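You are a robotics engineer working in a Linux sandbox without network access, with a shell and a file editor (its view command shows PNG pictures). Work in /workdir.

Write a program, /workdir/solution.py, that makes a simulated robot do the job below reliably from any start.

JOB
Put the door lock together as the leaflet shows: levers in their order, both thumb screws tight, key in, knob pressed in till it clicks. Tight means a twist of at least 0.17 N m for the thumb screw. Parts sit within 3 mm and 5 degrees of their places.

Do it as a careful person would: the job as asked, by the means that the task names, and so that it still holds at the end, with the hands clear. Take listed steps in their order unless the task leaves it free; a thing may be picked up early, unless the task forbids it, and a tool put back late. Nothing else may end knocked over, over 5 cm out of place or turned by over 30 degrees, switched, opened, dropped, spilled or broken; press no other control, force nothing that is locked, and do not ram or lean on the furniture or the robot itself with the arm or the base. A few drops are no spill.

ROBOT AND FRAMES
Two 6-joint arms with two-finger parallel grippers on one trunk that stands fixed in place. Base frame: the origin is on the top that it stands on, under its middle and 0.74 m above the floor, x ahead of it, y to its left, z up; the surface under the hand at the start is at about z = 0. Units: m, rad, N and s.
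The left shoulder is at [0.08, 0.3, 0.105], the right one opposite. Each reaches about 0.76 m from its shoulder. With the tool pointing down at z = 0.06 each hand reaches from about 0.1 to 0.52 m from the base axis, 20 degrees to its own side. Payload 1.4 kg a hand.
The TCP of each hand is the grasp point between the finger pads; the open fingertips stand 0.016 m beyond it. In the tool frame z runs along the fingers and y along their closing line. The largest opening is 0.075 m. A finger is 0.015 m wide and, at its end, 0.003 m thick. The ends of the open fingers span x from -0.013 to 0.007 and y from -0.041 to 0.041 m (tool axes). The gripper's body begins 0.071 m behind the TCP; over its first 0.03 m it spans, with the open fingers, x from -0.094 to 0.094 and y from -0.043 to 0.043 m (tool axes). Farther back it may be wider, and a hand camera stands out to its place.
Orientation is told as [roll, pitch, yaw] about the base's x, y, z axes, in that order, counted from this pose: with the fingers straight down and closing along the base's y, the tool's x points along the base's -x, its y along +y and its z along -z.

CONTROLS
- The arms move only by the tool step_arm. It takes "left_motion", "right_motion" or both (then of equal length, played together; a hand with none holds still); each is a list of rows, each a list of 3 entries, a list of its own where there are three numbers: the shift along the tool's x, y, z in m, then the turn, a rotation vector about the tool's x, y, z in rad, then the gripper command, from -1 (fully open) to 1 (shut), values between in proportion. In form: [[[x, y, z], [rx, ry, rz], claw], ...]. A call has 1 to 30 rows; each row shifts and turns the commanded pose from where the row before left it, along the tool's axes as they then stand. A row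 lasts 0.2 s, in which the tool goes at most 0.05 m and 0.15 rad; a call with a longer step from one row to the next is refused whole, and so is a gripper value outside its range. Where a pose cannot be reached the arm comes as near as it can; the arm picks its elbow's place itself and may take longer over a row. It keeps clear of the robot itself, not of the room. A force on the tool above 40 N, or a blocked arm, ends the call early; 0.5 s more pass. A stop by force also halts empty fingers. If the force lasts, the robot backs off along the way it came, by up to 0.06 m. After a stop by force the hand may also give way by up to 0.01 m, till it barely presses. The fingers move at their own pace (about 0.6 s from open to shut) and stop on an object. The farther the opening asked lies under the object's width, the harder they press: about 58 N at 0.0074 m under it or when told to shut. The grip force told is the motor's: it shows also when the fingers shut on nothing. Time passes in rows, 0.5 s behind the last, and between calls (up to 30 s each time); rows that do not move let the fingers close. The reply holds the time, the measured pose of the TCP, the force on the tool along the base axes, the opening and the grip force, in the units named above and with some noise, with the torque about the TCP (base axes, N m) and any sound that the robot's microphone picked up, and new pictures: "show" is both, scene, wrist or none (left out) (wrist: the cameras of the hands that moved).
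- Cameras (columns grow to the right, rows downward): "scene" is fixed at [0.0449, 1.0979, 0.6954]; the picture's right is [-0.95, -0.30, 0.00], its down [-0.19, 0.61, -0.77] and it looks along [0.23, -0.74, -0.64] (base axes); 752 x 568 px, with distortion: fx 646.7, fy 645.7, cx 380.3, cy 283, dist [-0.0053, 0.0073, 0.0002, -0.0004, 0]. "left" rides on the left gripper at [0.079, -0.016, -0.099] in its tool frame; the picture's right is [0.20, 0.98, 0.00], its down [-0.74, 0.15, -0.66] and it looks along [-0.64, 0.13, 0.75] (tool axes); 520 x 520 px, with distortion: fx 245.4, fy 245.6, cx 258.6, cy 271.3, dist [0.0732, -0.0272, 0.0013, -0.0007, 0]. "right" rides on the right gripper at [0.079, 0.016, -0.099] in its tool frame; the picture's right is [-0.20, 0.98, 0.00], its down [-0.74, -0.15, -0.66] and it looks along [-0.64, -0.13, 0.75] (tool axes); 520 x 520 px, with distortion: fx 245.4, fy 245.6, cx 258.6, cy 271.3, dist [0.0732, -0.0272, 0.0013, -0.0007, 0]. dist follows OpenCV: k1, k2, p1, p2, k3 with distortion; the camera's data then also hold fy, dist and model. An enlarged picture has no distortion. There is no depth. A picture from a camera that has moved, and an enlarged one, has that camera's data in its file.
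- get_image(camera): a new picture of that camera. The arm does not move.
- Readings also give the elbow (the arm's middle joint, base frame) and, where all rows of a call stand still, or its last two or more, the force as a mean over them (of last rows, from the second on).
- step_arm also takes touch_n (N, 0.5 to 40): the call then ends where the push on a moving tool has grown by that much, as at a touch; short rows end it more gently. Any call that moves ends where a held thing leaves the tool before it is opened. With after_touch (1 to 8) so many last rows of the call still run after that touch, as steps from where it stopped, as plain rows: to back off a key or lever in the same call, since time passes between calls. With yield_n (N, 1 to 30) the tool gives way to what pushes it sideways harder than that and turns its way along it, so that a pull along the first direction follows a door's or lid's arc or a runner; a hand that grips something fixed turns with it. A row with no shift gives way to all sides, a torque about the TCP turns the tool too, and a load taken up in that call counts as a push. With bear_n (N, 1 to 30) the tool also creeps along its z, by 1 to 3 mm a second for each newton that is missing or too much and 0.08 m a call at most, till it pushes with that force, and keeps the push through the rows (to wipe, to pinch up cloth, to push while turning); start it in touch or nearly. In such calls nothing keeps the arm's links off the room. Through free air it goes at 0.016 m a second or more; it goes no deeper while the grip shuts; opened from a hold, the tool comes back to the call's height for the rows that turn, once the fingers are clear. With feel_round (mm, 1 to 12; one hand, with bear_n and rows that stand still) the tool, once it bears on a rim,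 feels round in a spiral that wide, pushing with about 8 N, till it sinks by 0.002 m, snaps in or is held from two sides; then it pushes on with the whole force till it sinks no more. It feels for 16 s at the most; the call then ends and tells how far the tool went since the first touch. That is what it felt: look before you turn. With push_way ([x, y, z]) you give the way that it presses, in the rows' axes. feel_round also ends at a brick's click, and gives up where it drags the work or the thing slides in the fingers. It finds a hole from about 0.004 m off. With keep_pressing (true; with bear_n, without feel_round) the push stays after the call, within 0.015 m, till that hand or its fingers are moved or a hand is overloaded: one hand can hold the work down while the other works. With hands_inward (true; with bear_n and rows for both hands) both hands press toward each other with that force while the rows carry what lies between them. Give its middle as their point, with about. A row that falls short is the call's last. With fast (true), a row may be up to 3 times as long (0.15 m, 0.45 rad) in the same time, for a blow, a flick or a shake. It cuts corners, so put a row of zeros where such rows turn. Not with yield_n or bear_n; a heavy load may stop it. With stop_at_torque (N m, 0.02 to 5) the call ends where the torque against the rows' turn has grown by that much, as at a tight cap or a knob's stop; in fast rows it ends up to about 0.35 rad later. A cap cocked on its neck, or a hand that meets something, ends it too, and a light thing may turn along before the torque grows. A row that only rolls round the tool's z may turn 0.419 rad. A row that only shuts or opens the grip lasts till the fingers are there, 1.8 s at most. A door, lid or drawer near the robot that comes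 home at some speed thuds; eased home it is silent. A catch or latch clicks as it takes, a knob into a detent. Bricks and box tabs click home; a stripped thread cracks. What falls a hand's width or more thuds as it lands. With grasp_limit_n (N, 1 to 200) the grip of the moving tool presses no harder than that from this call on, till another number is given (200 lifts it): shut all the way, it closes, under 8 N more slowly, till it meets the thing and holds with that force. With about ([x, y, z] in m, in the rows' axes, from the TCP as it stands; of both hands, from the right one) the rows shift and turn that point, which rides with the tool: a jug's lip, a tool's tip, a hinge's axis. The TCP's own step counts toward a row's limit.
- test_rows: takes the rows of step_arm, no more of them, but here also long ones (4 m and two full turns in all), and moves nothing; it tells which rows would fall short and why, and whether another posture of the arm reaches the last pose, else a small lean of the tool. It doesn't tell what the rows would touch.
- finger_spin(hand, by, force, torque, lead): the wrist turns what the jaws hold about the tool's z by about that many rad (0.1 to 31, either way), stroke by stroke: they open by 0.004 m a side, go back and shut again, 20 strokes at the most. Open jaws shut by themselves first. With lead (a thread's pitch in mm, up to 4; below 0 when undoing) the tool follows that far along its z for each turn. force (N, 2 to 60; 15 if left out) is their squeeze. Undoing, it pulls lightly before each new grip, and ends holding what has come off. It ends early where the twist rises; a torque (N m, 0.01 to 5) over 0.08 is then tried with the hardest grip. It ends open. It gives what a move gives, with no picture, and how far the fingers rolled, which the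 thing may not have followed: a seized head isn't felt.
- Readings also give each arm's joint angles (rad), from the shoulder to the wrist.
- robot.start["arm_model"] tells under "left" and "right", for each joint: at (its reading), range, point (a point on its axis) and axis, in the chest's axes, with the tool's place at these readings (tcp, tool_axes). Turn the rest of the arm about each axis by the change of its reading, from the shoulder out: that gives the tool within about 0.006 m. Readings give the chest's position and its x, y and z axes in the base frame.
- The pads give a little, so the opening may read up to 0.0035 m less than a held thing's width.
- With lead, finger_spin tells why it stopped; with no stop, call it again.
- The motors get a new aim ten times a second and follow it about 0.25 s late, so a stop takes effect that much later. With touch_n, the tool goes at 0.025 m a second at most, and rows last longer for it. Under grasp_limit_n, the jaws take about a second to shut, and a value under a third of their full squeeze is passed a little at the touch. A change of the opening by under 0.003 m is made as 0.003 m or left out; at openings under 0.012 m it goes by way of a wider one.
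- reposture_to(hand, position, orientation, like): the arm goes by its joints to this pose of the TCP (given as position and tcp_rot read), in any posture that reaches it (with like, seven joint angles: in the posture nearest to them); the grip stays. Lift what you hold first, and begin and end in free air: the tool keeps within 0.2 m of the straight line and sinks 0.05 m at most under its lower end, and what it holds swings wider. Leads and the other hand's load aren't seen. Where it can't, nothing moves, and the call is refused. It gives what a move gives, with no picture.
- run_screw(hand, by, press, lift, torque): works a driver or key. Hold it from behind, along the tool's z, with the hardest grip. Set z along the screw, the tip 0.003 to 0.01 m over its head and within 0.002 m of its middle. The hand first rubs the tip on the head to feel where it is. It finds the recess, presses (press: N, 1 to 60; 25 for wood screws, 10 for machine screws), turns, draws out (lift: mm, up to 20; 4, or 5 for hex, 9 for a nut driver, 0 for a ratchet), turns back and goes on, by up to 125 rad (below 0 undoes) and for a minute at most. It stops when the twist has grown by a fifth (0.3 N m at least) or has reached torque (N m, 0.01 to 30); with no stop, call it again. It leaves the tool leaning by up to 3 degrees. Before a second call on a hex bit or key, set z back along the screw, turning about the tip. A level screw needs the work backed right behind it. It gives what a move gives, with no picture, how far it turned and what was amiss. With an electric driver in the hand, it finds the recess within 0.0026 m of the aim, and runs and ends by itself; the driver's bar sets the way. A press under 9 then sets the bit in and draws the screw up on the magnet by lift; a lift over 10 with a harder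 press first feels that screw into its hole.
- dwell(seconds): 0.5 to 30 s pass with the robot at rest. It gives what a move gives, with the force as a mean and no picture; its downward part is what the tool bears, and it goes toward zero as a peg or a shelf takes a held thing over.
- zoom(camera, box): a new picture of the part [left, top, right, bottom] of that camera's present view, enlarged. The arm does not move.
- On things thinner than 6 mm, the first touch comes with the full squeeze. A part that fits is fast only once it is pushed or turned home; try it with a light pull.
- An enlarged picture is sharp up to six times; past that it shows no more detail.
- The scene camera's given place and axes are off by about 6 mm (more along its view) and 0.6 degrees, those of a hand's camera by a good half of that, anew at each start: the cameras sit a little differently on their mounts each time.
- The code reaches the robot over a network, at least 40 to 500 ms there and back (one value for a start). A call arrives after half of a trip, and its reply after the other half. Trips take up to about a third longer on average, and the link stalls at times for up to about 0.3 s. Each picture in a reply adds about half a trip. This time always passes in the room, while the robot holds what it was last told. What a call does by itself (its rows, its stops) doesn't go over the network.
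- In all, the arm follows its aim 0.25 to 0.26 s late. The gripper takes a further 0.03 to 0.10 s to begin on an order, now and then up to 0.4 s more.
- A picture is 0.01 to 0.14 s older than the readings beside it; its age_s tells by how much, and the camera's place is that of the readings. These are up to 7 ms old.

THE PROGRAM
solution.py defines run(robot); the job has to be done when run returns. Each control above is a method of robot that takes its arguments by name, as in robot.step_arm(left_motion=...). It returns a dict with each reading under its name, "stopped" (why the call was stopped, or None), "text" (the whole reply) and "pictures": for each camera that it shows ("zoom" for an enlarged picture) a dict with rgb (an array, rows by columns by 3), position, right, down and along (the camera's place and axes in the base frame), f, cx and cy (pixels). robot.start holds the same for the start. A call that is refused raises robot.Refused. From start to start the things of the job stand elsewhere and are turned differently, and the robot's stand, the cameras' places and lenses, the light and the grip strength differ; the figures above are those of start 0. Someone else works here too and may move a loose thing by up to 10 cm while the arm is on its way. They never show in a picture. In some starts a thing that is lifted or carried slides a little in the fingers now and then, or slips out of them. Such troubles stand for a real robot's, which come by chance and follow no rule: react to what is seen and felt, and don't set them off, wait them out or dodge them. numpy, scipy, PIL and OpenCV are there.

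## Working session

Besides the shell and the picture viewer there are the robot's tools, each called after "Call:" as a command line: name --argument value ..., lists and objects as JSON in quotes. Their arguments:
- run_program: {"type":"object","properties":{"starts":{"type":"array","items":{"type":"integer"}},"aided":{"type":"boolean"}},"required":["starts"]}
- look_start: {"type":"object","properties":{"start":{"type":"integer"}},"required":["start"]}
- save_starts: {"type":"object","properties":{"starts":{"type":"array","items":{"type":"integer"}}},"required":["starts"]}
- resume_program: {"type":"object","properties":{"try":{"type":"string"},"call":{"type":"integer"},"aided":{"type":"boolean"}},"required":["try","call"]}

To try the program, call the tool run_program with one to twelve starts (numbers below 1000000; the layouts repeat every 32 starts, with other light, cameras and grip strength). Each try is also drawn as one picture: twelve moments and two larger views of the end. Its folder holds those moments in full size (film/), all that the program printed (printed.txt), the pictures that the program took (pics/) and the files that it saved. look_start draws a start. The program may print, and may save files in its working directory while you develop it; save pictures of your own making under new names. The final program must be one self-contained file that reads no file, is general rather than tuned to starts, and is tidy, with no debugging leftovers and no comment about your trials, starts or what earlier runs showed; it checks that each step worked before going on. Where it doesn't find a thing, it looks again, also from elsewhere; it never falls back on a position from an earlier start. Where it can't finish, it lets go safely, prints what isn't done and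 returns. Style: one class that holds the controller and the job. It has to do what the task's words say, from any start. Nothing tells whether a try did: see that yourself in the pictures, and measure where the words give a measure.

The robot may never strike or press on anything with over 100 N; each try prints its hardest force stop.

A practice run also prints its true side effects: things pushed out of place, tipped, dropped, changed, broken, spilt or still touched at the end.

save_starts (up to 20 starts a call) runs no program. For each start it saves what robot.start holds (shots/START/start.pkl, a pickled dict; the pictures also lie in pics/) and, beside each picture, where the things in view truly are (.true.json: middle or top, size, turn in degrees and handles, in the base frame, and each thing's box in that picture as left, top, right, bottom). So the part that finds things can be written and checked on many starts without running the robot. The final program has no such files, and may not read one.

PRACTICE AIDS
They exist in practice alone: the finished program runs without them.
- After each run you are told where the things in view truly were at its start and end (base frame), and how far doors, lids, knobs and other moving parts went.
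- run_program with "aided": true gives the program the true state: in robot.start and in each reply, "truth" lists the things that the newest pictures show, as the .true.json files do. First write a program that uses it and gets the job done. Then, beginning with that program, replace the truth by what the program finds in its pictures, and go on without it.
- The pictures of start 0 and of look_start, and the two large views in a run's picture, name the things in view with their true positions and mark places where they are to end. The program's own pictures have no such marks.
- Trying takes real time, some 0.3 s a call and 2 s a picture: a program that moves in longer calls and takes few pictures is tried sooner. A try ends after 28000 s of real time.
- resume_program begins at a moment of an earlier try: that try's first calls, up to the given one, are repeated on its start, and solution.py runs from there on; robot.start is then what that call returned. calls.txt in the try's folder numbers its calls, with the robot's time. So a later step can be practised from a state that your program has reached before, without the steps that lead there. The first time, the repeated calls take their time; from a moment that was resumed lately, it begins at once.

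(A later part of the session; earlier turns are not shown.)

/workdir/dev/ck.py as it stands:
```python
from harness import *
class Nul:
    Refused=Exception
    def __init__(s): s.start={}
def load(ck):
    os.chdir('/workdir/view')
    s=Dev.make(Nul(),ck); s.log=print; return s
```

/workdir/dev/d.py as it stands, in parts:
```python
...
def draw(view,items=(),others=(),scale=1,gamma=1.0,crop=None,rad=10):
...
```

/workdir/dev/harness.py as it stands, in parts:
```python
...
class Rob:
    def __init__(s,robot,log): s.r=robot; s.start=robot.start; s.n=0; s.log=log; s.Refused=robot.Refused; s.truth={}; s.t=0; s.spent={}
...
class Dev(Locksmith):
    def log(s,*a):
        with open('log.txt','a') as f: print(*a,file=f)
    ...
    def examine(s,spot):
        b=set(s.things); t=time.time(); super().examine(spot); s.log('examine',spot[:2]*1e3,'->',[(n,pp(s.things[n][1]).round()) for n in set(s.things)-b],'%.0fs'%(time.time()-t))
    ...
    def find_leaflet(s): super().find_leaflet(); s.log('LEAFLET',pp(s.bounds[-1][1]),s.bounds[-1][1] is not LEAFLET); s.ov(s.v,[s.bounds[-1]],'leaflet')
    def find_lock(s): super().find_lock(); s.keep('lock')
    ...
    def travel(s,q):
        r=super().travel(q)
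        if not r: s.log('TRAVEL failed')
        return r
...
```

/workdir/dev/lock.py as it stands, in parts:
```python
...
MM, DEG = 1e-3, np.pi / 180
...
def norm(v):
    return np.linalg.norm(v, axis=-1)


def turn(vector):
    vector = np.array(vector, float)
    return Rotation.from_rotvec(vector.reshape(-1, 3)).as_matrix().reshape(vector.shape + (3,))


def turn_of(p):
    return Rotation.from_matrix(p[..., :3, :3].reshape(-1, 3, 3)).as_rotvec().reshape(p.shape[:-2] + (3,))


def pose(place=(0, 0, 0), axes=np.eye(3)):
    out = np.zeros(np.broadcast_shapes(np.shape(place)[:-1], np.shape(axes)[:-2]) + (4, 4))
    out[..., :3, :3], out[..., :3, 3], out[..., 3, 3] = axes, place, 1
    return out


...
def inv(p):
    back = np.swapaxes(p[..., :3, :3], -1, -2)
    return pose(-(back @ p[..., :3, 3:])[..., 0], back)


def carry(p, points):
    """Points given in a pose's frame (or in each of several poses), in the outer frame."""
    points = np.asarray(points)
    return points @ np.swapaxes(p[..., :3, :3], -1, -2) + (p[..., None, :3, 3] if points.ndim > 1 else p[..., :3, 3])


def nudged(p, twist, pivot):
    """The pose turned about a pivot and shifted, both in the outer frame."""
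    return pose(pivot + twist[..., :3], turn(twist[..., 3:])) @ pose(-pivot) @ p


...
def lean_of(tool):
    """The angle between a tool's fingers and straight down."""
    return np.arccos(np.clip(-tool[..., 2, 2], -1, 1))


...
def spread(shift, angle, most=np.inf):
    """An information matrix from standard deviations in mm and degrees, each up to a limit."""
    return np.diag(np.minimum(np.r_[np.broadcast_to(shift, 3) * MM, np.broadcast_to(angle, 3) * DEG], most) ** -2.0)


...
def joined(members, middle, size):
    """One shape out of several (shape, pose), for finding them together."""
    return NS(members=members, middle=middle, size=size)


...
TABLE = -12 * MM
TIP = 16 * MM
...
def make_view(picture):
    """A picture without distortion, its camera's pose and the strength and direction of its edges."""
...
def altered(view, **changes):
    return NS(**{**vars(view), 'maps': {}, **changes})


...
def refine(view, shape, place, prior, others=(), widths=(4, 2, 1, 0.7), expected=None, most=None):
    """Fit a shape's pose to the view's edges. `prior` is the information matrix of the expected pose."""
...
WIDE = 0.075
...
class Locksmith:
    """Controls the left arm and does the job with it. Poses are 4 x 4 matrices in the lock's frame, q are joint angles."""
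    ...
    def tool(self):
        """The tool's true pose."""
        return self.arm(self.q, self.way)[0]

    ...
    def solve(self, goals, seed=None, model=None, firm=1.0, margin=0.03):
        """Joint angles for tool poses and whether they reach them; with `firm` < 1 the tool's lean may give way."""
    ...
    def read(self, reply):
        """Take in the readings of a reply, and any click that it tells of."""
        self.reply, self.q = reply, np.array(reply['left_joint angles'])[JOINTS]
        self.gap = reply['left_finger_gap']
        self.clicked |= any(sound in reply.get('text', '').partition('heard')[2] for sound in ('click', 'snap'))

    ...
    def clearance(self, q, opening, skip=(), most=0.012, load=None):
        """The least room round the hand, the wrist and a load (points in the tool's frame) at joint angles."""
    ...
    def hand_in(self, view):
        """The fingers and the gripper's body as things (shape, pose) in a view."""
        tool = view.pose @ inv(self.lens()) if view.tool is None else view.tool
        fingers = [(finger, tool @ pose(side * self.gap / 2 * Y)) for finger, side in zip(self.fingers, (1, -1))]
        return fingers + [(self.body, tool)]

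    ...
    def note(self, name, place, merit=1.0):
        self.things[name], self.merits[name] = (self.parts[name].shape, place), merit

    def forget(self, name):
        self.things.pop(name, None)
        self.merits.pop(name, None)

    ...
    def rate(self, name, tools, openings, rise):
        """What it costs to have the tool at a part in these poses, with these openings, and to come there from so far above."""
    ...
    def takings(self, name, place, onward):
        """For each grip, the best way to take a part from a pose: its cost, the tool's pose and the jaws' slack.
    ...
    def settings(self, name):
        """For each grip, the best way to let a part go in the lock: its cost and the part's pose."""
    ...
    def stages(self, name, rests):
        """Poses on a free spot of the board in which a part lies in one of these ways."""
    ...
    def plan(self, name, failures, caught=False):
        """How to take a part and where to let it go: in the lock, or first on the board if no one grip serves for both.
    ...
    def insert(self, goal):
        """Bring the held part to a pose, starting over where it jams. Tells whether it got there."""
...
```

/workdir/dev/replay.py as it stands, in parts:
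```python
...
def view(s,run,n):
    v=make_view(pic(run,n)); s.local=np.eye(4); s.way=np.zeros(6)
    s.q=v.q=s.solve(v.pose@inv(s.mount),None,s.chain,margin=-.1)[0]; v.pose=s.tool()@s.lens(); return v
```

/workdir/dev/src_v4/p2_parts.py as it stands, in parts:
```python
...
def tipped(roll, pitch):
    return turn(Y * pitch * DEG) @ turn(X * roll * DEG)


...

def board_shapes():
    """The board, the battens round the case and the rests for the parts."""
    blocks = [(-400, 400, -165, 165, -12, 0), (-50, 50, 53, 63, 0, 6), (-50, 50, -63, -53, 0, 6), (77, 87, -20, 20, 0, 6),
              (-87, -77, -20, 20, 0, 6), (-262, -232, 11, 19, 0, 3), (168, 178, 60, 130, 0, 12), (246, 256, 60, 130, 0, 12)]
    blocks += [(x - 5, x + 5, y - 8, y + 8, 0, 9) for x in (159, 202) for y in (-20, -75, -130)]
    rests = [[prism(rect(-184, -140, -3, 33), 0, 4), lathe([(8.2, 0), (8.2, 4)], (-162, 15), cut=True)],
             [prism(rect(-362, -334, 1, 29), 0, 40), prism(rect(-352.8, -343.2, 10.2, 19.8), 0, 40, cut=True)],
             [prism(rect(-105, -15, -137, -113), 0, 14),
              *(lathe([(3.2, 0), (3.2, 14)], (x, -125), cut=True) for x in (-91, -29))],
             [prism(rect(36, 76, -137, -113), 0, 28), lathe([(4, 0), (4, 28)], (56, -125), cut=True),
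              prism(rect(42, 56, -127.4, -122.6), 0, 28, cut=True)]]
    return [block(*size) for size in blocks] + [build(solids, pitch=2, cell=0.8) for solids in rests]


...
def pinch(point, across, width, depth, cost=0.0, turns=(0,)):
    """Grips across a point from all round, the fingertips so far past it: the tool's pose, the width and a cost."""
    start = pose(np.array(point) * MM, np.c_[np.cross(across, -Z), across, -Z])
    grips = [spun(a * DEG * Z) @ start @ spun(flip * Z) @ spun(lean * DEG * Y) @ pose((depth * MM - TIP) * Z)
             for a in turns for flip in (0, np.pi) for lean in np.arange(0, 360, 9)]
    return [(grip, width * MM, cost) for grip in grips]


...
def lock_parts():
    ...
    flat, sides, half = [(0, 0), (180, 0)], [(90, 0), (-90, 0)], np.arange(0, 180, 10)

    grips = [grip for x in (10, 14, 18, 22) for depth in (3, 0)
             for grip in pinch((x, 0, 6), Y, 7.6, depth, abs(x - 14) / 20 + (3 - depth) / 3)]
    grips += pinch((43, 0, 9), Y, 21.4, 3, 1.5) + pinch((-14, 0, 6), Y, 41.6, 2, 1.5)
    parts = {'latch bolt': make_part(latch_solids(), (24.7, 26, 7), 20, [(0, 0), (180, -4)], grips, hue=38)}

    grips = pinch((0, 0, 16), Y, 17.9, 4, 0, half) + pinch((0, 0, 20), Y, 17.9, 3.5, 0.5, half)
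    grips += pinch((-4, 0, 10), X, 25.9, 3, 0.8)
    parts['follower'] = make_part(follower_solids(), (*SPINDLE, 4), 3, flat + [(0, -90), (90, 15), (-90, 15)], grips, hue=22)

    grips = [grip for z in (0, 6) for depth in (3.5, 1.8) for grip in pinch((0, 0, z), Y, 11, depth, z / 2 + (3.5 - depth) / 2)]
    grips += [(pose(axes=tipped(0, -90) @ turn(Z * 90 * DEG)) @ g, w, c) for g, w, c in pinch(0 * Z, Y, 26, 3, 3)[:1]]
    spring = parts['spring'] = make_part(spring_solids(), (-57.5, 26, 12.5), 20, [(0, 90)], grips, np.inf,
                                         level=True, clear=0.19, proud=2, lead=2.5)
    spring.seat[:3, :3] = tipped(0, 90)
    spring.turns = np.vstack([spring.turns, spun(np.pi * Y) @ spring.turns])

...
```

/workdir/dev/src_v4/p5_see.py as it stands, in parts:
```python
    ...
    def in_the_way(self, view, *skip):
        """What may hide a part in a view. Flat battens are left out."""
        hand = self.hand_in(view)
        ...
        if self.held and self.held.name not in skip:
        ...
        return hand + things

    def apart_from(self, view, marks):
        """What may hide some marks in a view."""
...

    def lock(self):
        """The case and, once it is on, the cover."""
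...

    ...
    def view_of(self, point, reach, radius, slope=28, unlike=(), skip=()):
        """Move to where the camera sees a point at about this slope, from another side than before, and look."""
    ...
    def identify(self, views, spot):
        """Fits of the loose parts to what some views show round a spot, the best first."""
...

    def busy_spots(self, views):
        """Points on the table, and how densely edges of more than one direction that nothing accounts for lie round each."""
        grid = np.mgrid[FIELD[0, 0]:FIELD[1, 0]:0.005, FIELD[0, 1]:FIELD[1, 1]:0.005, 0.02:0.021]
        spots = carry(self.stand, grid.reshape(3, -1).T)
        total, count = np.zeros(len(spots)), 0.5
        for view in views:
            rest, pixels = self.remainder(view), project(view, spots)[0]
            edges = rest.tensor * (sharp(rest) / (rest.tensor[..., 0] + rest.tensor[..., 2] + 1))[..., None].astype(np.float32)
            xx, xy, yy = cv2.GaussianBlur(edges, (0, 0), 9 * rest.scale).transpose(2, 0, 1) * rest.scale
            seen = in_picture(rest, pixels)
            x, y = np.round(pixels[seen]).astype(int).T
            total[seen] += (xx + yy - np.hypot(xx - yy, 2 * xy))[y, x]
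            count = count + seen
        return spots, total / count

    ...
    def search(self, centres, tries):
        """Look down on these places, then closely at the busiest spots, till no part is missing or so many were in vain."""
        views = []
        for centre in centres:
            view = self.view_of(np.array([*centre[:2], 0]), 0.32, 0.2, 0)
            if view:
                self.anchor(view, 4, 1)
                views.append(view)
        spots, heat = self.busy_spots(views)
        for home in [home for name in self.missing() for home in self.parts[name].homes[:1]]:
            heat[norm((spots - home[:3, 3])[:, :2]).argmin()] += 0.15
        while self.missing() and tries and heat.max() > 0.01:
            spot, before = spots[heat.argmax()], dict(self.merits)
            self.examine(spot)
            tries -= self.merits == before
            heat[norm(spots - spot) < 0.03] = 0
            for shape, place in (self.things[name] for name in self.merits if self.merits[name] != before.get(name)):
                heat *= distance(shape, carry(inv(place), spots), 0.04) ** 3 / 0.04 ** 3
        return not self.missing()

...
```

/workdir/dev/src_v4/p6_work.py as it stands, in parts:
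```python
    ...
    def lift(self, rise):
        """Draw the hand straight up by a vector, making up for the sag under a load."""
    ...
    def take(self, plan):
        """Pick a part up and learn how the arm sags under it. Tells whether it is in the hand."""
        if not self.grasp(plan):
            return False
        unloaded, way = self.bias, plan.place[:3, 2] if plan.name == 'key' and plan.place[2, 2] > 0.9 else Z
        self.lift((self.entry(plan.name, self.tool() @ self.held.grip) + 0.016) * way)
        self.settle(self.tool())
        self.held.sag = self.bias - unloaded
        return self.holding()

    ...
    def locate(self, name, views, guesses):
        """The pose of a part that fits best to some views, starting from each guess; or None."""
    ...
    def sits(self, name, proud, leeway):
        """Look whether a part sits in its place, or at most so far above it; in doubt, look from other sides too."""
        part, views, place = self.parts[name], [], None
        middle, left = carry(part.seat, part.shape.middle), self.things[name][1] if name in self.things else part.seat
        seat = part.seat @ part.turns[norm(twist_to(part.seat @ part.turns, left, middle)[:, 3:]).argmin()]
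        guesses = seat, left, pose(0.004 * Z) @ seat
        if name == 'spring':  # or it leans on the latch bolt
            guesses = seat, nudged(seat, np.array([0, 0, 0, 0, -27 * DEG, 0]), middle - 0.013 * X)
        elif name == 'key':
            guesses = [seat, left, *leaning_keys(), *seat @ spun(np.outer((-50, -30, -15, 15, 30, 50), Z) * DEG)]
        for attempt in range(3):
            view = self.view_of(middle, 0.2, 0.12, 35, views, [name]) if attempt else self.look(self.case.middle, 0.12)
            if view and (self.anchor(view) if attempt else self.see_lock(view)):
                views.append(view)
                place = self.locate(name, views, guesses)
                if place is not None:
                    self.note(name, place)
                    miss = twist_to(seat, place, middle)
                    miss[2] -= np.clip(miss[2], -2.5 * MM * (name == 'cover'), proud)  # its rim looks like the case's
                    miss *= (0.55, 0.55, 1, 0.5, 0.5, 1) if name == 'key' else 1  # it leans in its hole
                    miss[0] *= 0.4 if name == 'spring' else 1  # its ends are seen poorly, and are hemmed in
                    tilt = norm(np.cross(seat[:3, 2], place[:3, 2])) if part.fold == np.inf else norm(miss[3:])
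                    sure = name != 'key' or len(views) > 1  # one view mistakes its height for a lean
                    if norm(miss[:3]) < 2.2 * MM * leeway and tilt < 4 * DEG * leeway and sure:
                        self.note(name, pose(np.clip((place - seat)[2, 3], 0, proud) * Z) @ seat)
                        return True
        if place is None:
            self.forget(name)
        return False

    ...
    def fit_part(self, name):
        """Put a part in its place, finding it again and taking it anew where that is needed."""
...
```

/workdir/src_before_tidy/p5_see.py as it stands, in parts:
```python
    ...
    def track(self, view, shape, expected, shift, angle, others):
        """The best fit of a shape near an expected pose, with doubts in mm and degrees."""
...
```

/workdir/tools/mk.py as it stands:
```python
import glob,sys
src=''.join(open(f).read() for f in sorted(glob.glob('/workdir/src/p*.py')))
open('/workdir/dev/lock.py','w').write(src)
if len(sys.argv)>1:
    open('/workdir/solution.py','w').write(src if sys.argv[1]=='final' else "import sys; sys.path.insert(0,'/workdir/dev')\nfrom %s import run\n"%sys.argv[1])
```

```bash
cd /workdir && cat > tools/t_fol2.py <<'E'
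import sys,json; sys.path.insert(0,'/workdir/dev')
from ck import *
s=load('/workdir/runs/042_start146/ck_latch_bolt.pkl'); s.keep=lambda *a:0; s.allowed=lambda p:True
W=pose((0,0,0))@inv(pose((.33,.25,.012),turn(-90*DEG*Z)))
P=s.parts['follower']
for n in list(s.things):
    if n not in ('latch bolt','cover','key') and 'lever' not in n: s.forget(n)
b=np.load('/workdir/view/fol251.npy'); p=W@b
p=pose((0,0,TABLE-carry(p,P.shape.skin)[:,2].min()))@p
print(pp(p),pp(s.bounds[-1][1]))
s.note('follower',p); t=time.time()
setting,goals=s.settings('follower'); ways=s.takings('follower',p,setting)
print('grips',len(P.grips),'setting ok',np.isfinite(setting).sum(),'taking ok',np.isfinite(ways.cost).sum(),np.sort(ways.cost)[:10])
tools=p@P.grips; live=(tools[:,2,2]<-.25)&(np.abs(tools[:,2,1])<.45); print('live',live.sum())
q,r=s.solve(tools[live],margin=.06); print('reach',r.sum())
for i in np.flatnonzero(np.isfinite(ways.cost)): print(i,ways.cost[i].round(1),setting[i].round(1),carry(P.grips[i],TIP*Z)*1e3,P.widths[i],np.degrees(lean_of(ways.tool[i])).round(),ways.tool[i][:3,0].round(2).tolist())
print(s.plan('follower',0),time.time()-t)
E
python tools/t_fol2.py
```

```text
[111.4 180.2  -3.3  -9.9 113.6 110.2] [-115.4  182.6   -9.5  -28.9   -0.1    0.7]
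grips 948 setting ok 230 taking ok 5 [ 4.1  4.7  4.7  5.6 10.4  inf  inf  inf  inf  inf]
live 37
reach 8
893 10.4 inf [-4.  -2.1 12.1] 0.0259 45.0 [0.11, -0.74, -0.67]
894 5.6 inf [-4.  -2.4 11.8] 0.0259 34.0 [0.06, -0.83, -0.55]
895 4.7 inf [-4.  -2.7 11.4] 0.0259 26.0 [-0.0, -0.9, -0.43]
896 4.1 inf [-4.  -2.9 10.9] 0.0259 17.0 [-0.06, -0.95, -0.29]
897 4.7 inf [-4.  -3.  10.5] 0.0259 14.0 [-0.12, -0.98, -0.15]
PLAN follower 0 STAGE at [114.5 187.7  12.3] tip [-4.  -3.  10.5] w 25.9+14 lean 14/17 goal [-305.  -55.   11.   91.  -12.  -35.] 5s
namespace(name='follower', place=array([[-0.9, -0.3,  0.2,  0.1],
       [ 0.2,  0.1,  1. ,  0.2],
       [-0.3,  0.9,  0. , -0. ],
       [ 0. ,  0. ,  0. ,  1. ]]), tool=array([[-0.1, -1. ,  0.2,  0.1],
       [-1. ,  0.2,  0.1,  0.2],
       [-0.1, -0.2, -1. ,  0. ],
       [ 0. ,  0. ,  0. ,  1. ]]), index=np.int64(897), slack=np.float64(0.014), goal=array([[ 0.8,  0.2, -0.5, -0.3],
       [-0.5, -0.1, -0.9, -0.1],
       [-0.3,  1. ,  0. ,  0. ],
       [ 0. ,  0. ,  0. ,  1. ]]), final=np.False_, clear=0.3) 5.924780607223511
```

```bash
cd /workdir && echo '{"parts":["s.plan(\"follower\",0)"]}' > dev/cfg.json && python tools/mk.py exp
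```

```text
(no output)
```

Call:
run_program --starts '[228]' --aided true

```text
start 228: the program ran to its end; ended at 407 s after 149 calls; force stops 0; side effects: none; picture: runs/052_start228/film.png
truly, at the start (base frame, m): latch bolt middle [0.435, 0.495, 0.022], turned -90.0 degrees; spindle follower middle [0.521, 0.138, 0.01], turned 81.0 degrees; coil spring middle [0.424, 0.629, 0.018], turned -120.0 degrees; dead bolt middle [0.203, 0.6, 0.022], turned 12.0 degrees; brass lock lever middle [0.31, 0.064, 0.023], turned -90.0 degrees; copper lock lever middle [0.2, 0.064, 0.023], turned -90.0 degrees; blued lock lever middle [0.255, 0.064, 0.023], turned -90.0 degrees; lock cover middle [0.425, 0.035, 0.03], turned -90.0 degrees; thumb screw middle [0.265, 0.47, 0.025], turned -74.0 degrees; thumb screw middle [0.105, 0.122, 0.013], turned 122.0 degrees; door knob middle [0.302, 0.555, 0.027], turned -92.0 degrees; lock case middle [0.33, 0.25, 0.026], turned -90.0 degrees; lock parts board middle [0.33, 0.25, 0.026], turned -90.0 degrees; striped cloth middle [0.626, -0.116, 0.026], its own corners [[0.558, -0.107, 0.001], [0.621, -0.235, 0.001], [0.604, -0.209, 0.057], [0.653, 0.046, 0.001]], 18% lying open; door lock leaflet middle [0.607, 0.544, 0.133], turned -89.0 degrees
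truly, at the end (base frame, m): latch bolt middle [0.435, 0.495, 0.022], turned -90.0 degrees; spindle follower middle [0.521, 0.138, 0.01], turned 81.0 degrees; coil spring middle [0.424, 0.629, 0.018], turned -120.0 degrees; dead bolt middle [0.203, 0.6, 0.022], turned 12.0 degrees; brass lock lever middle [0.31, 0.064, 0.023], turned -90.0 degrees; copper lock lever middle [0.2, 0.064, 0.023], turned -90.0 degrees; blued lock lever middle [0.255, 0.064, 0.023], turned -90.0 degrees; lock cover middle [0.425, 0.035, 0.03], turned -90.0 degrees; thumb screw middle [0.265, 0.47, 0.025], turned -74.0 degrees; thumb screw middle [0.105, 0.122, 0.013], turned 122.0 degrees; door knob middle [0.302, 0.555, 0.027], turned -92.0 degrees; lock case middle [0.33, 0.25, 0.026], turned -90.0 degrees; lock parts board middle [0.33, 0.25, 0.026], turned -90.0 degrees; striped cloth middle [0.626, -0.116, 0.026], its own corners [[0.558, -0.107, 0.001], [0.621, -0.235, 0.001], [0.604, -0.209, 0.057], [0.653, 0.046, 0.001]], 18% lying open; door lock leaflet middle [0.607, 0.544, 0.133], turned -89.0 degrees
0 149 509
```

```bash
cd /workdir; python tools/mk.py final; grep -v "^   \[\|anchor" runs/052_start228/log.txt | cut -c1-220 | tail -60; ls runs/052_start228/*.pkl
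```

```text
== checkpoint lock call 12 t 34 real 33 {'step': 23, 'zoom': 6}
LEAFLET [-82.2 185.3  -9.5 -28.8  -0.2   1. ] True
FIND all
  id 36 [('knob', 0.44), ('follower', 0.13), ('first screw', 0.12)]
examine [-306.5  -24.6] -> [('knob', array([-269.,  -32.,    6., -108.,    2.,  141.]))] 20s
  id 43 [('follower', 0.31)]
examine [111.5 179.4] -> [('follower', array([105., 179.,  -4., -11., 114., 111.]))] 27s
  id 49 [('latch bolt', 0.51), ('follower', 0.11), ('dead bolt', 0.08)]
examine [-247.7  100.9] -> [('latch bolt', array([-247.,  106.,   -0.,    1.,   -0.,    0.]))] 25s
  id 55 [('cover', 0.6), ('dead bolt', 0.26), ('key', 0.15)]
examine [207.1 125.3] -> [('cover', array([214.,  96.,  12.,  -0.,   0.,   0.]))] 25s
  id 61 [('blue lever', 0.54), ('copper lever', 0.34), ('brass lever', 0.32)]
examine [139.  -70.3] -> [('blue lever', array([186., -74.,   8.,   0.,  -0.,  -0.]))] 27s
  id 67 [('first screw', 0.46)]
examine [-226.1  -68.9] -> [('first screw', array([-222.,  -66.,    1.,   -1.,   -0.,    2.]))] 25s
  id 73 [('second screw', 0.47)]
examine [ 125.4 -220.5] -> [('second screw', array([ 130., -225.,  -13.,   -0.,    0., -104.]))] 21s
  id 80 [('spring', 0.39), ('follower', 0.09)]
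examine [-377.7   94.7] -> [('spring', array([-380.,   95.,    5.,   22.,   88.,  -22.]))] 23s
  id 86 [('brass lever', 0.5), ('copper lever', 0.37), ('blue lever', 0.3)]
examine [143.5 -20.3] -> [('brass lever', array([186., -20.,   9.,  -1.,  -0.,  -0.]))] 25s
  id 92 [('copper lever', 0.45), ('brass lever', 0.33), ('blue lever', 0.29)]
examine [ 144.5 -130.3] -> [('copper lever', array([ 187., -130.,    8.,    0.,    0.,    0.]))] 29s
  id 98 [('dead bolt', 0.44), ('copper lever', 0.2), ('blue lever', 0.17)]
examine [-355.8 -100.1] -> [('dead bolt', array([-352., -128.,   -1.,    1.,    1.,  102.]))] 30s
  id 105 [('key', 0.47), ('first screw', 0.04), ('dead bolt', 0.03)]
  id 105 []
examine [  54.5 -126.1] -> [('key', array([  56., -125.,    0.,   -0.,   -5.,   -0.]))] 30s
  id 111 []
examine [-81.3 -47.5] -> [] 14s
  id 119 []
examine [ -29.8 -202. ] -> [] 15s
examine [-458.2  153.9] -> [] 8s
examine [ -89.6 -222.5] -> [] 8s
examine [-110.4 -137.7] -> [] 7s
examine [-161.9   16.8] -> [] 7s
examine [-493.3  163.6] -> [] 7s
  id 146 [('knob', 0.26), ('first screw', 0.07), ('follower', 0.04)]
examine [-371.9   14.7] -> [] 34s
  id 149 [('first screw', 0.41)]
examine [-261.   -79.2] -> [] 21s
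FOUND; missing []
== checkpoint found call 149 t 406 real 503 {'step': 252, 'zoom': 93, 'test': 1}
PLAN follower NONE [105.2 178.6  -4.2 -10.8 114.1 110.6]
== checkpoint noplan follower call 149 t 406 real 509 {'step': 252, 'zoom': 93, 'test': 1}
runs/052_start228/ck_found.pkl
runs/052_start228/ck_lock.pkl
runs/052_start228/ck_noplan_follower.pkl
```

```bash
cd /workdir && cat > tools/t_fol3.py <<'E'
import sys,json; sys.path.insert(0,'/workdir/dev')
from ck import *
s=load('/workdir/runs/052_start228/ck_noplan_follower.pkl'); s.keep=lambda *a:0; s.allowed=lambda p:True
P=s.parts['follower']; p=s.things['follower'][1]; t=time.time()
print(pp(p),carry(p,P.shape.skin)[:,2].min())
setting,goals=s.settings('follower'); ways=s.takings('follower',p,setting)
print('grips',len(P.grips),'setting ok',np.isfinite(setting).sum(),'taking ok',np.isfinite(ways.cost).sum(),np.sort(ways.cost)[:10])
tools=p@P.grips; live=(tools[:,2,2]<-.25)&(np.abs(tools[:,2,1])<.45); print('live',live.sum())
q,r=s.solve(tools,margin=.06); print('reach',(r&live).sum())
for i in np.flatnonzero(np.isfinite(ways.cost)|live&r): print(i,ways.cost[i].round(1),setting[i].round(1),carry(P.grips[i],TIP*Z)*1e3,P.widths[i],np.degrees(lean_of(ways.tool[i])).round(),ways.tool[i][:3,0].round(2).tolist(),'room %.1f'%(1e3*s.clearance(q[i],P.widths[i]+.006,['follower'])))
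print(s.plan('follower',0) is None,time.time()-t)
E
python tools/t_fol3.py
```

```text
[105.2 178.6  -4.2 -10.8 114.1 110.6] -0.012991875894980093
grips 948 setting ok 245 taking ok 5 [ 3.8  4.1  4.7  5.7 11.8  inf  inf  inf  inf  inf]
live 37
reach 8
890 inf inf [-4.  -0.9 12.9] 0.0259 73.0 [0.27, -0.36, -0.89] room -43.1
891 inf inf [-4.  -1.4 12.7] 0.0259 65.0 [0.23, -0.5, -0.84] room -23.4
892 inf inf [-4.  -1.8 12.4] 0.0259 56.0 [0.18, -0.63, -0.76] room -15.3
893 11.8 inf [-4.  -2.1 12.1] 0.0259 42.0 [0.13, -0.74, -0.66] room -3.2
894 5.7 inf [-4.  -2.4 11.8] 0.0259 34.0 [0.07, -0.83, -0.55] room -2.8
895 4.7 inf [-4.  -2.7 11.4] 0.0259 25.0 [0.01, -0.91, -0.42] room -2.3
896 4.1 inf [-4.  -2.9 10.9] 0.0259 17.0 [-0.05, -0.96, -0.29] room -1.7
897 3.8 inf [-4.  -3.  10.5] 0.0259 9.0 [-0.11, -0.98, -0.14] room -1.0
PLAN follower NONE [105.2 178.6  -4.2 -10.8 114.1 110.6]
True 7.157631874084473
```

```bash
cd /workdir && cat >> tools/t_fol3.py <<'E'
print([np.degrees(turn_of(r)).round() for r in P.steady])
st=s.stages('follower',P.steady); print(pp(st[0]), norm(st[0][:2,3]-s.foot[:2,3]))
between = s.rate('follower', st[:, None] @ P.grips, P.widths + 0.01, 0.025)
for k,row in enumerate(between):
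    I=np.flatnonzero(np.isfinite(row)); print(k,len(I),I.tolist() if len(I)<25 else I[I>870].tolist(),np.isfinite(row+setting).sum())
for i in range(875,948,1): print(i,(carry(P.grips[i],TIP*Z)*1e3).round().tolist(),P.grips[i][:3,2].round(1).tolist(),end='; ')
E
python tools/t_fol3.py | tail -n +14 | cut -c1-1500
```

```text
True 7.108813524246216
[array([0., 0., 0.]), array([180.,   0.,   0.]), array([  0., -90.,   0.]), array([ 89.,  12., -12.]), array([-89.,  12.,  12.])]
[-116.    85.     1.1    0.     0.     0. ] 0.3631912343144842
0 249 [908, 909, 943, 944, 945, 946, 947] 204
1 253 [908, 909, 944, 945, 946, 947] 216
2 209 [908, 909, 910, 944, 945, 946, 947] 154
3 182 [905, 906, 907, 908, 909, 910, 911, 943, 944, 945, 946, 947] 119
4 183 [871, 903, 904, 905, 906, 907, 908, 909, 910, 911, 912, 946, 947] 106
5 213 [903, 904, 905, 906, 907] 111
6 262 [903, 904, 905, 906, 907] 130
7 260 [904, 905, 906, 907] 129
8 221 [904, 905, 906, 907] 116
9 203 [871, 903, 904, 905, 906, 907, 908, 909, 910, 945, 946, 947] 109
10 197 [871, 872, 906, 907, 908, 909, 910, 911, 943, 944, 945, 946, 947] 114
11 212 [908, 909, 943, 944, 945, 946, 947] 146
12 73 [922, 923, 924, 925, 926, 927, 928, 929] 0
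13 66 [923, 924, 925, 926, 927, 928, 929] 0
14 43 [923, 924, 925, 926, 927, 928, 929, 930] 0
15 44 [885, 886, 887, 888, 889, 890, 891, 922, 923, 924, 925, 926, 927, 928, 929, 930, 931, 932] 0
16 47 [883, 884, 885, 886, 887, 888, 889, 890, 891, 926, 927, 928, 929, 930, 931, 932, 933] 0
17 52 [882, 883, 884, 885, 886, 887, 888, 889] 0
18 77 [882, 883, 884, 885, 886, 887, 888, 889] 0
19 82 [883, 884, 885, 886, 887, 888, 889] 0
20 52 [883, 884, 885, 886, 887, 888, 889, 890] 0
21 34 [882, 883, 884, 885, 886, 887, 888, 889, 890, 891, 892, 925, 926, 927, 928, 929, 930, 931] 0
22 30 [886, 887, 888, 889, 890, 891, 892, 893, 923, 924, 925, 926, 927, 928, 929, 930, 931] 0
23 39 [922, 923, 924, 925, 926, 927, 928, 929] 0
24 134 [] 2
25 146 [] 2
26 75 [] 0
27 72 [] 0
28 67 [] 0
29 77 [] 0
30 133 [] 2
31 144 [] 0
32 73 [] 0
33 67 [] 0
34 57 [] 0
35 69 [] 0
36 6 [913, 914, 915, 916, 917, 918] 0
37 5 [914, 915, 916, 917, 918] 0
38 5 [914, 915, 916, 917, 918] 0
39 11 [898, 899, 900, 901, 902, 913, 914, 915, 916, 917, 918] 0
40 11 [893, 894, 895, 896, 897, 898, 918, 919, 920, 921, 922] 0
41 6 [893, 894, 895, 896, 897, 898] 0
42 7 [893, 894, 895, 896, 897, 898, 899] 0
43 6 [894, 895, 896, 897, 898, 899] 0
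44 9 [893, 894, 895, 896, 897, 898, 899, 900, 901] 0
45 15 [893, 894, 895, 896, 897, 898, 899, 900, 901, 902, 915, 916, 917, 918, 919] 0
46 15 [897, 898, 899, 900, 901, 913, 914, 915, 916, 917, 918, 919, 920, 921, 922] 0
47 8 [913, 914, 915, 916, 917, 918, 919, 920] 0
48 7 [933, 934, 935, 936, 937, 938, 939] 0
49 6 [933, 934, 935, 936, 937, 938] 0
50 5 [934, 935, 936, 937, 938] 0
51 12 [877, 878, 879, 880, 881, 882, 933, 934, 935, 936, 937, 938] 0
52 11 [873, 874, 875, 876, 877, 878, 938, 939, 940, 941, 942] 0
53 6 [873, 874, 875, 876, 877, 878] 0
54 6 [873, 874, 875, 876, 877, 878] 0
55 6 [874, 875, 876, 877, 878, 879] 0
56 9 [873, 874, 875, 876, 877, 878, 879, 880, 881] 0
57 15 [873, 874, 875, 876, 877, 878, 879, 880, 881, 882, 935, 936, 937, 938, 939] 0
58 17 [876, 877, 878, 879, 880, 881, 882, 933, 934, 935, 936, 937, 938, 939, 940, 941, 942] 0
59 8 [933, 934, 935, 936, 937, 938, 939, 940] 0
875 [-4.0, 3.0, 9.0] [0.0, 0.9, -0.5]; 876 [-4.0, 3.0, 9.0] [0.0, 1.0, -0.3]; 877 [-4.0, 3.0, 10.0] [0.0, 1.0, -0.2]; 878 [-4.0, 3.0, 10.0] [0.0, 1.0, -0.0]; 879 [-4.0, 3.0, 10.0] [0.0, 1.0, 0.2]; 880 [-4.0, 3.0, 11.0] [0.0, 1.0, 0.3]; 881 [-4.0, 3.0, 11.0] [0.0, 0.9, 0.5]; 882 [-4.0, 2.0, 12.0] [0.0, 0.8, 0.6]; 883 [-4.0, 2.0, 12.0] [0.0, 0.7, 0.7]; 884 [-4.0, 2.0, 12.0] [0.0, 0.6, 0.8]; 885 [-4.0, 1.0, 13.0] [0.0, 0.5, 0.9]; 886 [-4.0, 1.0, 13.0] [0.0, 0.3, 1.0]; 887 [-4.0, 0.0, 13.0] [0.0, 0.2, 1.0]; 888 [-4.0, 0.0, 13.0] [0.0, 0.0, 1.0]; 889 [-4.0, -0.0, 13.0] [0.0, -0.2, 1.0]; 890 [-4.0, -1.0, 13.0] [0.0, -0.3, 1.0]; 891 [-4.0, -1.0, 13.0] [0.0, -0.5, 0.9]; 892 [-4.0, -2.0, 12.0] [0.0, -0.6, 0.8]; 893 [-4.0, -2.0, 12.0] [0.0, -0.7, 0.7]; 894 [-4.0, -2.0, 12.0] [0.0, -0.8, 0.6]; 895 [-4.0, -3.0, 11.0] [0.0, -0.9, 0.5]; 896 [-4.0, -3.0, 11.0] [0.0, -1.0, 0.3]; 897 [-4.0, -3.0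, 10.0] [0.0, -1.0, 0.2]; 898 [-4.0, -3.0, 10.0] [0.0, -1.0, 0.0]; 899 [-4.0, -3.0, 10.0] [0.0, -1.0, -0.2]; 900 [-4.0, -3.0, 9.0] [0.0, -1.0, -0.3]; 901 [-4.0, -3.0, 9.0] [0.0, -0.9, -0.5]; 902 [-4.0, -2.0, 8.0] [0.0, -0.8, -0.6]; 903 [-4.0, -2.0, 8.0] [0.0, -0.7, -0.7]; 904 [-4.0, -2.0, 8.0] [0.0, -0.6, -0.8]; 905 [-4.0, -1.0, 7.0] [0.0, -0.5, -0.9]; 906 [-4.0, -1.0, 7.0] [0.0, -0.3, -1.0]; 907 [-4.0, -0.0, 7.0] [0.0, -0.2, -1.0]; 908 [-4.0, 0.0, 7.0] [0.0, 0.0, -1.0]; 909 [-4.0, -0.0, 7.0] [0.0, -0.2, -1.0]; 910 [-4.0, -1.0, 7.0] [0.0, -0.3, -1.0]; 911 [-4.0, -1.0, 7.0] [0.0, -0.5, -0.9]; 912 [-4.0,
```

```bash
cd /workdir && python - <<'E'
import sys; sys.path.insert(0,'tools'); from sub import sub
sub('src/p2_parts.py',"""    grips += pinch((-4, 0, 10), X, 25.9, 3, 0.8)
""","""    grips += pinch((-4, 0, 10), X, 25.9, 3, 0.8) + pinch((0, 0, 22), Y, 17.9, 3, 2, range(70, 111, 10))
""",
'''def board_shapes():''','''def leaning_screws(seat):
    """Poses of a screw that stands on its pillar's rim and leans in the cover's hole."""
    twists = np.c_[np.zeros((8, 3)), 20 * DEG * turn(np.outer(np.arange(8) * 45 * DEG, Z))[:, :, 0]]
    return nudged(pose(7 * MM * Z) @ seat, twists, seat[:3, 3] + 0.01 * Z)


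def board_shapes():''')
sub('src/p6_work.py',"""                place = self.locate(name, views, guesses)
                if place is not None:
                    self.note(name, place)
""","""                place = self.locate(name, views, guesses)
                if place is None and 'screw' in name:
                    place = self.locate(name, views, leaning_screws(seat))
                if place is not None:
                    self.note(name, place)
""",
"""        unloaded, way = self.bias, plan.place[:3, 2] if plan.name == 'key' and plan.place[2, 2] > 0.9 else Z
""","""        stuck_in = (plan.name == 'key' or 'screw' in plan.name) and plan.place[2, 2] > 0.9  # it is drawn out along its stem
        unloaded, way = self.bias, plan.place[:3, 2] if stuck_in else Z
""")
sub('src/p5_see.py',"""        spots = carry(self.stand, grid.reshape(3, -1).T)
""","""        spots = self.on_top(carry(self.stand, grid.reshape(3, -1).T))
""",
"""            view = self.view_of(np.array([*centre[:2], 0]), 0.32, 0.2, 0)
""","""            view = self.view_of(self.on_top(np.array([*centre[:2], 0])), 0.32, 0.2, 0)
""",
'''    def busy_spots(self, views):''','''    def on_top(self, spots):
        """Spots on the board, raised onto the cover where that lies over them."""
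        under = (np.abs(spots[..., :2]) < self.case.high[:2]).all(-1, keepdims=True)
        return spots + 0.03 * Z * under * ('cover' in self.seated)

    def busy_spots(self, views):''')
E
python tools/mk.py
cat > tools/t_lean.py <<'E'
import sys,json; sys.path.insert(0,'/workdir/dev')
from ck import *
s=load('/workdir/runs/043_start146/ck_cover.pkl'); s.keep=lambda *a:0; s.allowed=lambda p:True; s.ov=lambda *a:0
W=inv(pose((.33,.25,.012),turn(-90*DEG*Z))); R='/workdir/runs/051_start242/pics/'
P=s.parts['second screw']; s.forget('second screw'); s.note('first screw',pose(.0047*Z)@s.parts['first screw'].seat); s.seated.append('first screw'); V=[]; s.gap=.0367
print(s.case.high)
for n in (784,786,788):
    f=R+'%03d_zoom.png'%n; d=json.load(open(f[:-3]+'json')); d['rgb']=cv2.imread(f)[...,::-1].copy(); v=make_view(d); v.pose=W@v.pose
    for k in range(2):
        marks=joined(s.fixed+s.lock()[1:],s.case.middle,.2); fit=track(v,marks,np.eye(4),(8,2)[k],(3,1)[k],s.apart_from(v,marks)); v.pose=inv(fit.pose)@v.pose
    print(n,fit.score); V.append(v)
    print('upright'); s.locate('second screw',V,[P.seat,pose(.006*Z)@P.seat])
    p=s.locate('second screw',V,leaning_screws(P.seat))
    if p is not None: print(pp(p),'mid',carry(inv(W)@p,P.shape.middle)*1e3,'tilt',np.degrees(np.arccos(p[2,2])),[round(refine(u,P.shape,p,spread(.3,.3),s.in_the_way(u,'second screw'),(1,.7)).score,2) for u in V])
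cv2.imwrite('/workdir/view/m.jpg',np.hstack([cv2.resize(draw(v,[(P.shape,p)],s.in_the_way(v,'second screw'),scale=3,gamma=.7,crop=120,rad=16),(450,450)) for v in V]))
s.note('second screw',p); s.plan('second screw',1)
s.forget('second screw'); s.merits={n:1.0 for n in s.things}
F=Locksmith.identify(s,V[1:],np.array([.055,0,.038])); print([(f.name,round(f.merit,2),pp(f.pose).round()) for f in F[:2]])
E
python tools/t_lean.py &
python tools/t_fol3.py 2>&1 | head -14 | cut -c1-200; wait
```

```text
[0.1 0.1 0. ]
784 0.48344274877524773
upright
  locate none
  locate 215 1 [ 5.6  2.2 -1.2] [-18.6  22.4   3.7]
[52.8  1.2 25.   1.1 22.6 -0.2] mid [331.  192.4  48.5] tilt 22.658612586839187 [0.38]
786 0.4793524953560584
upright
  locate none
  locate 215 2 [ 4.7  2.  -0. ] [-17.1  29.2   6.1]
[50.5  1.2 26.8  2.4 29.7  1. ] mid [330.7 193.3  49.7] tilt 29.77297024351153 [0.48, 0.6]
788 0.48687592031790533
upright
  locate none
  locate 215 3 [ 4.5  2.2 -0.3] [-16.4  29.2   7.2]
[50.3  1.5 26.6  3.2 29.9  2. ] mid [331.  193.5  49.5] tilt 30.099489834813756 [0.48, 0.6, 0.55]
PLAN second screw 1 final at [59.9  0.7 54.2] tip [-1.8 -0.  14.4] w 22.7+14 lean 3/27 goal [ 52.   2.  19.   0.   0. -45.] 5s
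[('second screw', np.float64(0.54), array([50.,  2., 26.,  5., 30.,  7.])), ('second screw', np.float64(0.54), array([ 50.,   2.,  26.,  -1.,  30., -15.]))]
[105.2 178.6  -4.2 -10.8 114.1 110.6] -0.012991875894980093
grips 1114 setting ok 285 taking ok 6 [ 3.8  4.1  4.7  5.7 11.8 12.9  inf  inf  inf  inf]
live 76
reach 8
890 inf inf [-4.  -0.9 12.9] 0.0259 73.0 [0.27, -0.36, -0.89] room -43.1
891 inf inf [-4.  -1.4 12.7] 0.0259 65.0 [0.23, -0.5, -0.84] room -23.4
892 inf inf [-4.  -1.8 12.4] 0.0259 56.0 [0.18, -0.63, -0.76] room -15.3
893 11.8 inf [-4.  -2.1 12.1] 0.0259 42.0 [0.13, -0.74, -0.66] room -3.2
894 5.7 inf [-4.  -2.4 11.8] 0.0259 34.0 [0.07, -0.83, -0.55] room -2.8
895 4.7 inf [-4.  -2.7 11.4] 0.0259 25.0 [0.01, -0.91, -0.42] room -2.3
896 4.1 inf [-4.  -2.9 10.9] 0.0259 17.0 [-0.05, -0.96, -0.29] room -1.7
897 3.8 inf [-4.  -3.  10.5] 0.0259 9.0 [-0.11, -0.98, -0.14] room -1.0
972 12.9 inf [-1.  -2.8 22.5] 0.0179 23.0 [-0.06, -0.99, -0.12] room -4.8
PLAN follower 0 STAGE at [110.7 186.   13.2] tip [-4.  -3.  10.5] w 25.9+14 lean 9/17 goal [-106.   89.   11.   88.  -37.  -58.] 12s
```

View /workdir/view/m.jpg

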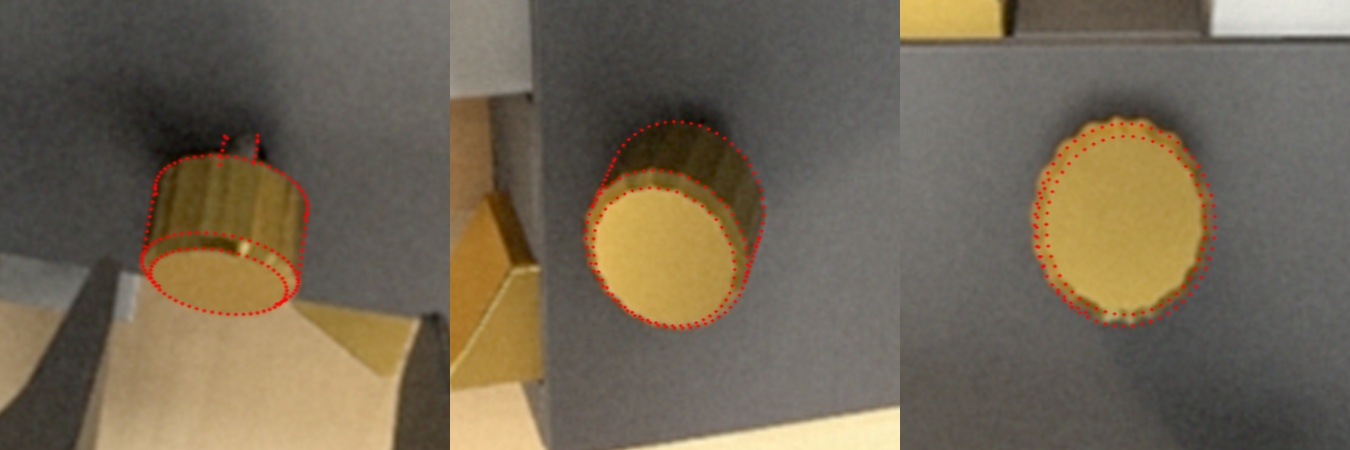

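```bash
cd /workdir && python - <<'E'
import sys; sys.path.insert(0,'tools'); from sub import sub
sub('src/p2_parts.py',"20 * DEG * turn(np.outer(np.arange(8)","26 * DEG * turn(np.outer(np.arange(8)")
sub('src/p6_work.py',"plan.place[2, 2] > 0.9  # it is drawn","plan.place[2, 2] > 0.78  # it is drawn")
E
cat > dev/exp2.py <<'E'
from harness import *
def run(robot):
    now=robot.start; s=Dev.__new__(Dev); R=Rob(robot,s.log); R.start=pickle.load(open('/workdir/shots/242/start.pkl','rb')); s.__init__(R); s.t0=time.time()
    try:
        s.read(robot.dwell(seconds=.5)); s.command=s.q; s.astray=True; s.opening=.04
        s.seated=list(s.parts)[:9]
        def case_in(view):
            W=pose((.33,.25,0),turn(-90*DEG*Z)); marks=joined([(b,np.eye(4)) for b in [s.case]+board_shapes()]+[(s.parts['cover'].shape,s.parts['cover'].seat)],s.case.middle,.2)
            v=altered(view,pose=inv(W)@view.pose)
            for k in range(2):
                fit=track(v,marks,np.eye(4),(12,2)[k],(4,1)[k],s.hand_in(v)); v.pose=inv(fit.pose)@v.pose
            s.log('CASE',fit.score)
            if fit.score<.35: return None
            for n in s.seated: s.note(n,pose(.0047*Z*('screw' in n))@s.parts[n].seat)
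            return view.pose@inv(v.pose)
        s.case_in=case_in
        s.lift(.1*Z); s.opening=WIDE
        s.find_lock(); s.find_leaflet(); s.note('key',s.parts['key'].homes[0]); s.note('knob',pose((-.4,0,.01),tipped(0,73))); s.floor=TABLE
        s.examine(s.on_top(np.array([.06,0,.008]))); s.forget('second screw')
        s.note('second screw',pose(.006*Z)@s.parts['second screw'].seat); s.sits('second screw',.0067,1)
        s.fit_part('second screw'); s.travel(s.home)
    except Exception: print(traceback.format_exc()[-700:]); s.log(traceback.format_exc())
    print(len(s.seated),s.robot.n,round(time.time()-s.t0))
E
cat > tools/t_sweep.py <<'E'
import os; os.environ['OMP_NUM_THREADS']=os.environ['OPENBLAS_NUM_THREADS']='1'
import sys,json; sys.path.insert(0,'/workdir/dev')
from ck import *
s=load('/workdir/runs/052_start228/ck_noplan_follower.pkl'); s.keep=lambda *a:0; s.allowed=lambda p:True; s.log=lambda *a:0
name='follower'; P=s.parts[name]; s.note('latch bolt',s.parts['latch bolt'].seat); s.seated=['latch bolt']
for spot in ((.105,.19,TABLE),(-.33,.03,0)):
  if spot[0]<0: s.forget('knob')
  for rest in P.rests[1:]:
    out=''
    for a in range(0,360,45):
        r=turn(Z*a*DEG)@rest; p=pose(np.array(spot)-np.r_[(r@P.shape.middle)[:2],(P.shape.skin@r.T)[:,2].min()],r); s.note(name,p); n=0
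        while n<5:
            pl=s.plan(name,0)
            if pl is None or pl.final: break
            s.note(name,pl.goal); n+=1
        out+=' %d%s'%(n,'X' if pl is None else '')
    print(spot,np.degrees(turn_of(rest)).round(),out,flush=True)
E
python tools/mk.py exp2; (nice python tools/t_sweep.py > view/sweep.txt 2>&1 &); sed -n 732,740p runs/051_start242/calls.txt
```

```text
732 1343.8 s step_arm
733 1345.8 s step_arm
734 1345.9 s zoom
735 1350.3 s step_arm
736 1350.4 s zoom
737 1356.1 s step_arm
738 1356.2 s zoom
739 1360.3 s step_arm
740 1360.4 s zoom
```

Call:
save_starts --starts '[242]'

```text
shots/242: start.pkl, pics/000_scene.true.json, pics/000_right.true.json, pics/000_left.true.json
```

```bash
cd /workdir && sed -i 's/s.lift(.1\*Z); s.opening=WIDE/s.opening=WIDE/' dev/exp2.py && cat solution.py
```

```text
import sys; sys.path.insert(0,'/workdir/dev')
from exp2 import run
```

Call:
resume_program --try "051_start242" --call 740 --aided true

```text
start 242: the program ran to its end; ended at 1367 s after 5 calls; force stops 0; side effects: none; picture: runs/054_start242/film.png
truly, at the start (base frame, m): latch bolt middle [0.435, 0.495, 0.022], turned -90.0 degrees; spindle follower middle [0.25, 0.636, 0.026], turned 9.0 degrees; coil spring middle [0.459, 0.308, 0.018], turned 27.0 degrees; dead bolt middle [0.255, 0.55, 0.022], turned -34.0 degrees; brass lock lever middle [0.31, 0.064, 0.023], turned -90.0 degrees; copper lock lever middle [0.2, 0.064, 0.023], turned -90.0 degrees; blued lock lever middle [0.255, 0.064, 0.023], turned -90.0 degrees; lock cover middle [0.425, 0.035, 0.03], turned -90.0 degrees; door key middle [0.205, 0.198, 0.05], turned -90.0 degrees; thumb screw middle [0.382, 0.384, 0.025], turned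 -88.0 degrees; thumb screw middle [0.246, 0.328, 0.025], turned 112.0 degrees; door knob middle [0.355, 0.663, 0.02], turned -55.0 degrees; lock case middle [0.33, 0.25, 0.026], turned -90.0 degrees; lock parts board middle [0.33, 0.25, 0.026], turned -90.0 degrees; striped cloth middle [0.626, -0.116, 0.026], its own corners [[0.558, -0.107, 0.001], [0.621, -0.235, 0.001], [0.604, -0.209, 0.057], [0.653, 0.046, 0.001]], 18% lying open; door lock leaflet middle [0.605, 0.577, 0.133], turned -89.0 degrees
truly, at the end (base frame, m): latch bolt middle [0.356, 0.226, 0.029], turned -90.0 degrees; spindle follower middle [0.355, 0.275, 0.03], turned -93.0 degrees; coil spring middle [0.355, 0.308, 0.025], turned -93.0 degrees; dead bolt middle [0.308, 0.225, 0.029], turned -90.0 degrees; lock cover middle [0.33, 0.251, 0.045], turned -90.0 degrees; door key middle [0.205, 0.198, 0.05], turned -90.0 degrees; thumb screw middle [0.328, 0.308, 0.048], turned -155.0 degrees; thumb screw middle [0.331, 0.194, 0.049], turned -43.0 degrees; door knob middle [0.355, 0.663, 0.02], turned -55.0 degrees; lock case middle [0.33, 0.25, 0.026], turned -90.0 degrees; lock parts board middle [0.33, 0.25, 0.026], turned -90.0 degrees; striped cloth middle [0.626, -0.116, 0.026], its own corners [[0.558, -0.107, 0.001], [0.621, -0.235, 0.001], [0.604, -0.209, 0.057], [0.653, 0.046, 0.001]], 18% lying open; door lock leaflet middle [0.605, 0.577, 0.133], turned -89.0 degrees
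Traceback (most recent call last):
  File "/workdir/dev/exp2.py", line 18, in run
    s.find_lock(); s.find_leaflet(); s.note('key',s.parts['key'].homes[0]); s.note('knob',pose((-.4,0,.01),tipped(0,73))); s.floor=TABLE
    ~~~~~~~~~~~^^
  File "/workdir/dev/harness.py", line 68, in find_lock
    def find_lock(s): super().find_lock(); s.keep('lock')
                      ~~~~~~~~~~~~~~~~~^^
  File "/workdir/dev/lock.py", line 1189, in find_lock
    raise Stuck('the lock case could not be seen well')
lock.Stuck: the lock case could not be seen well

9 4 9
```

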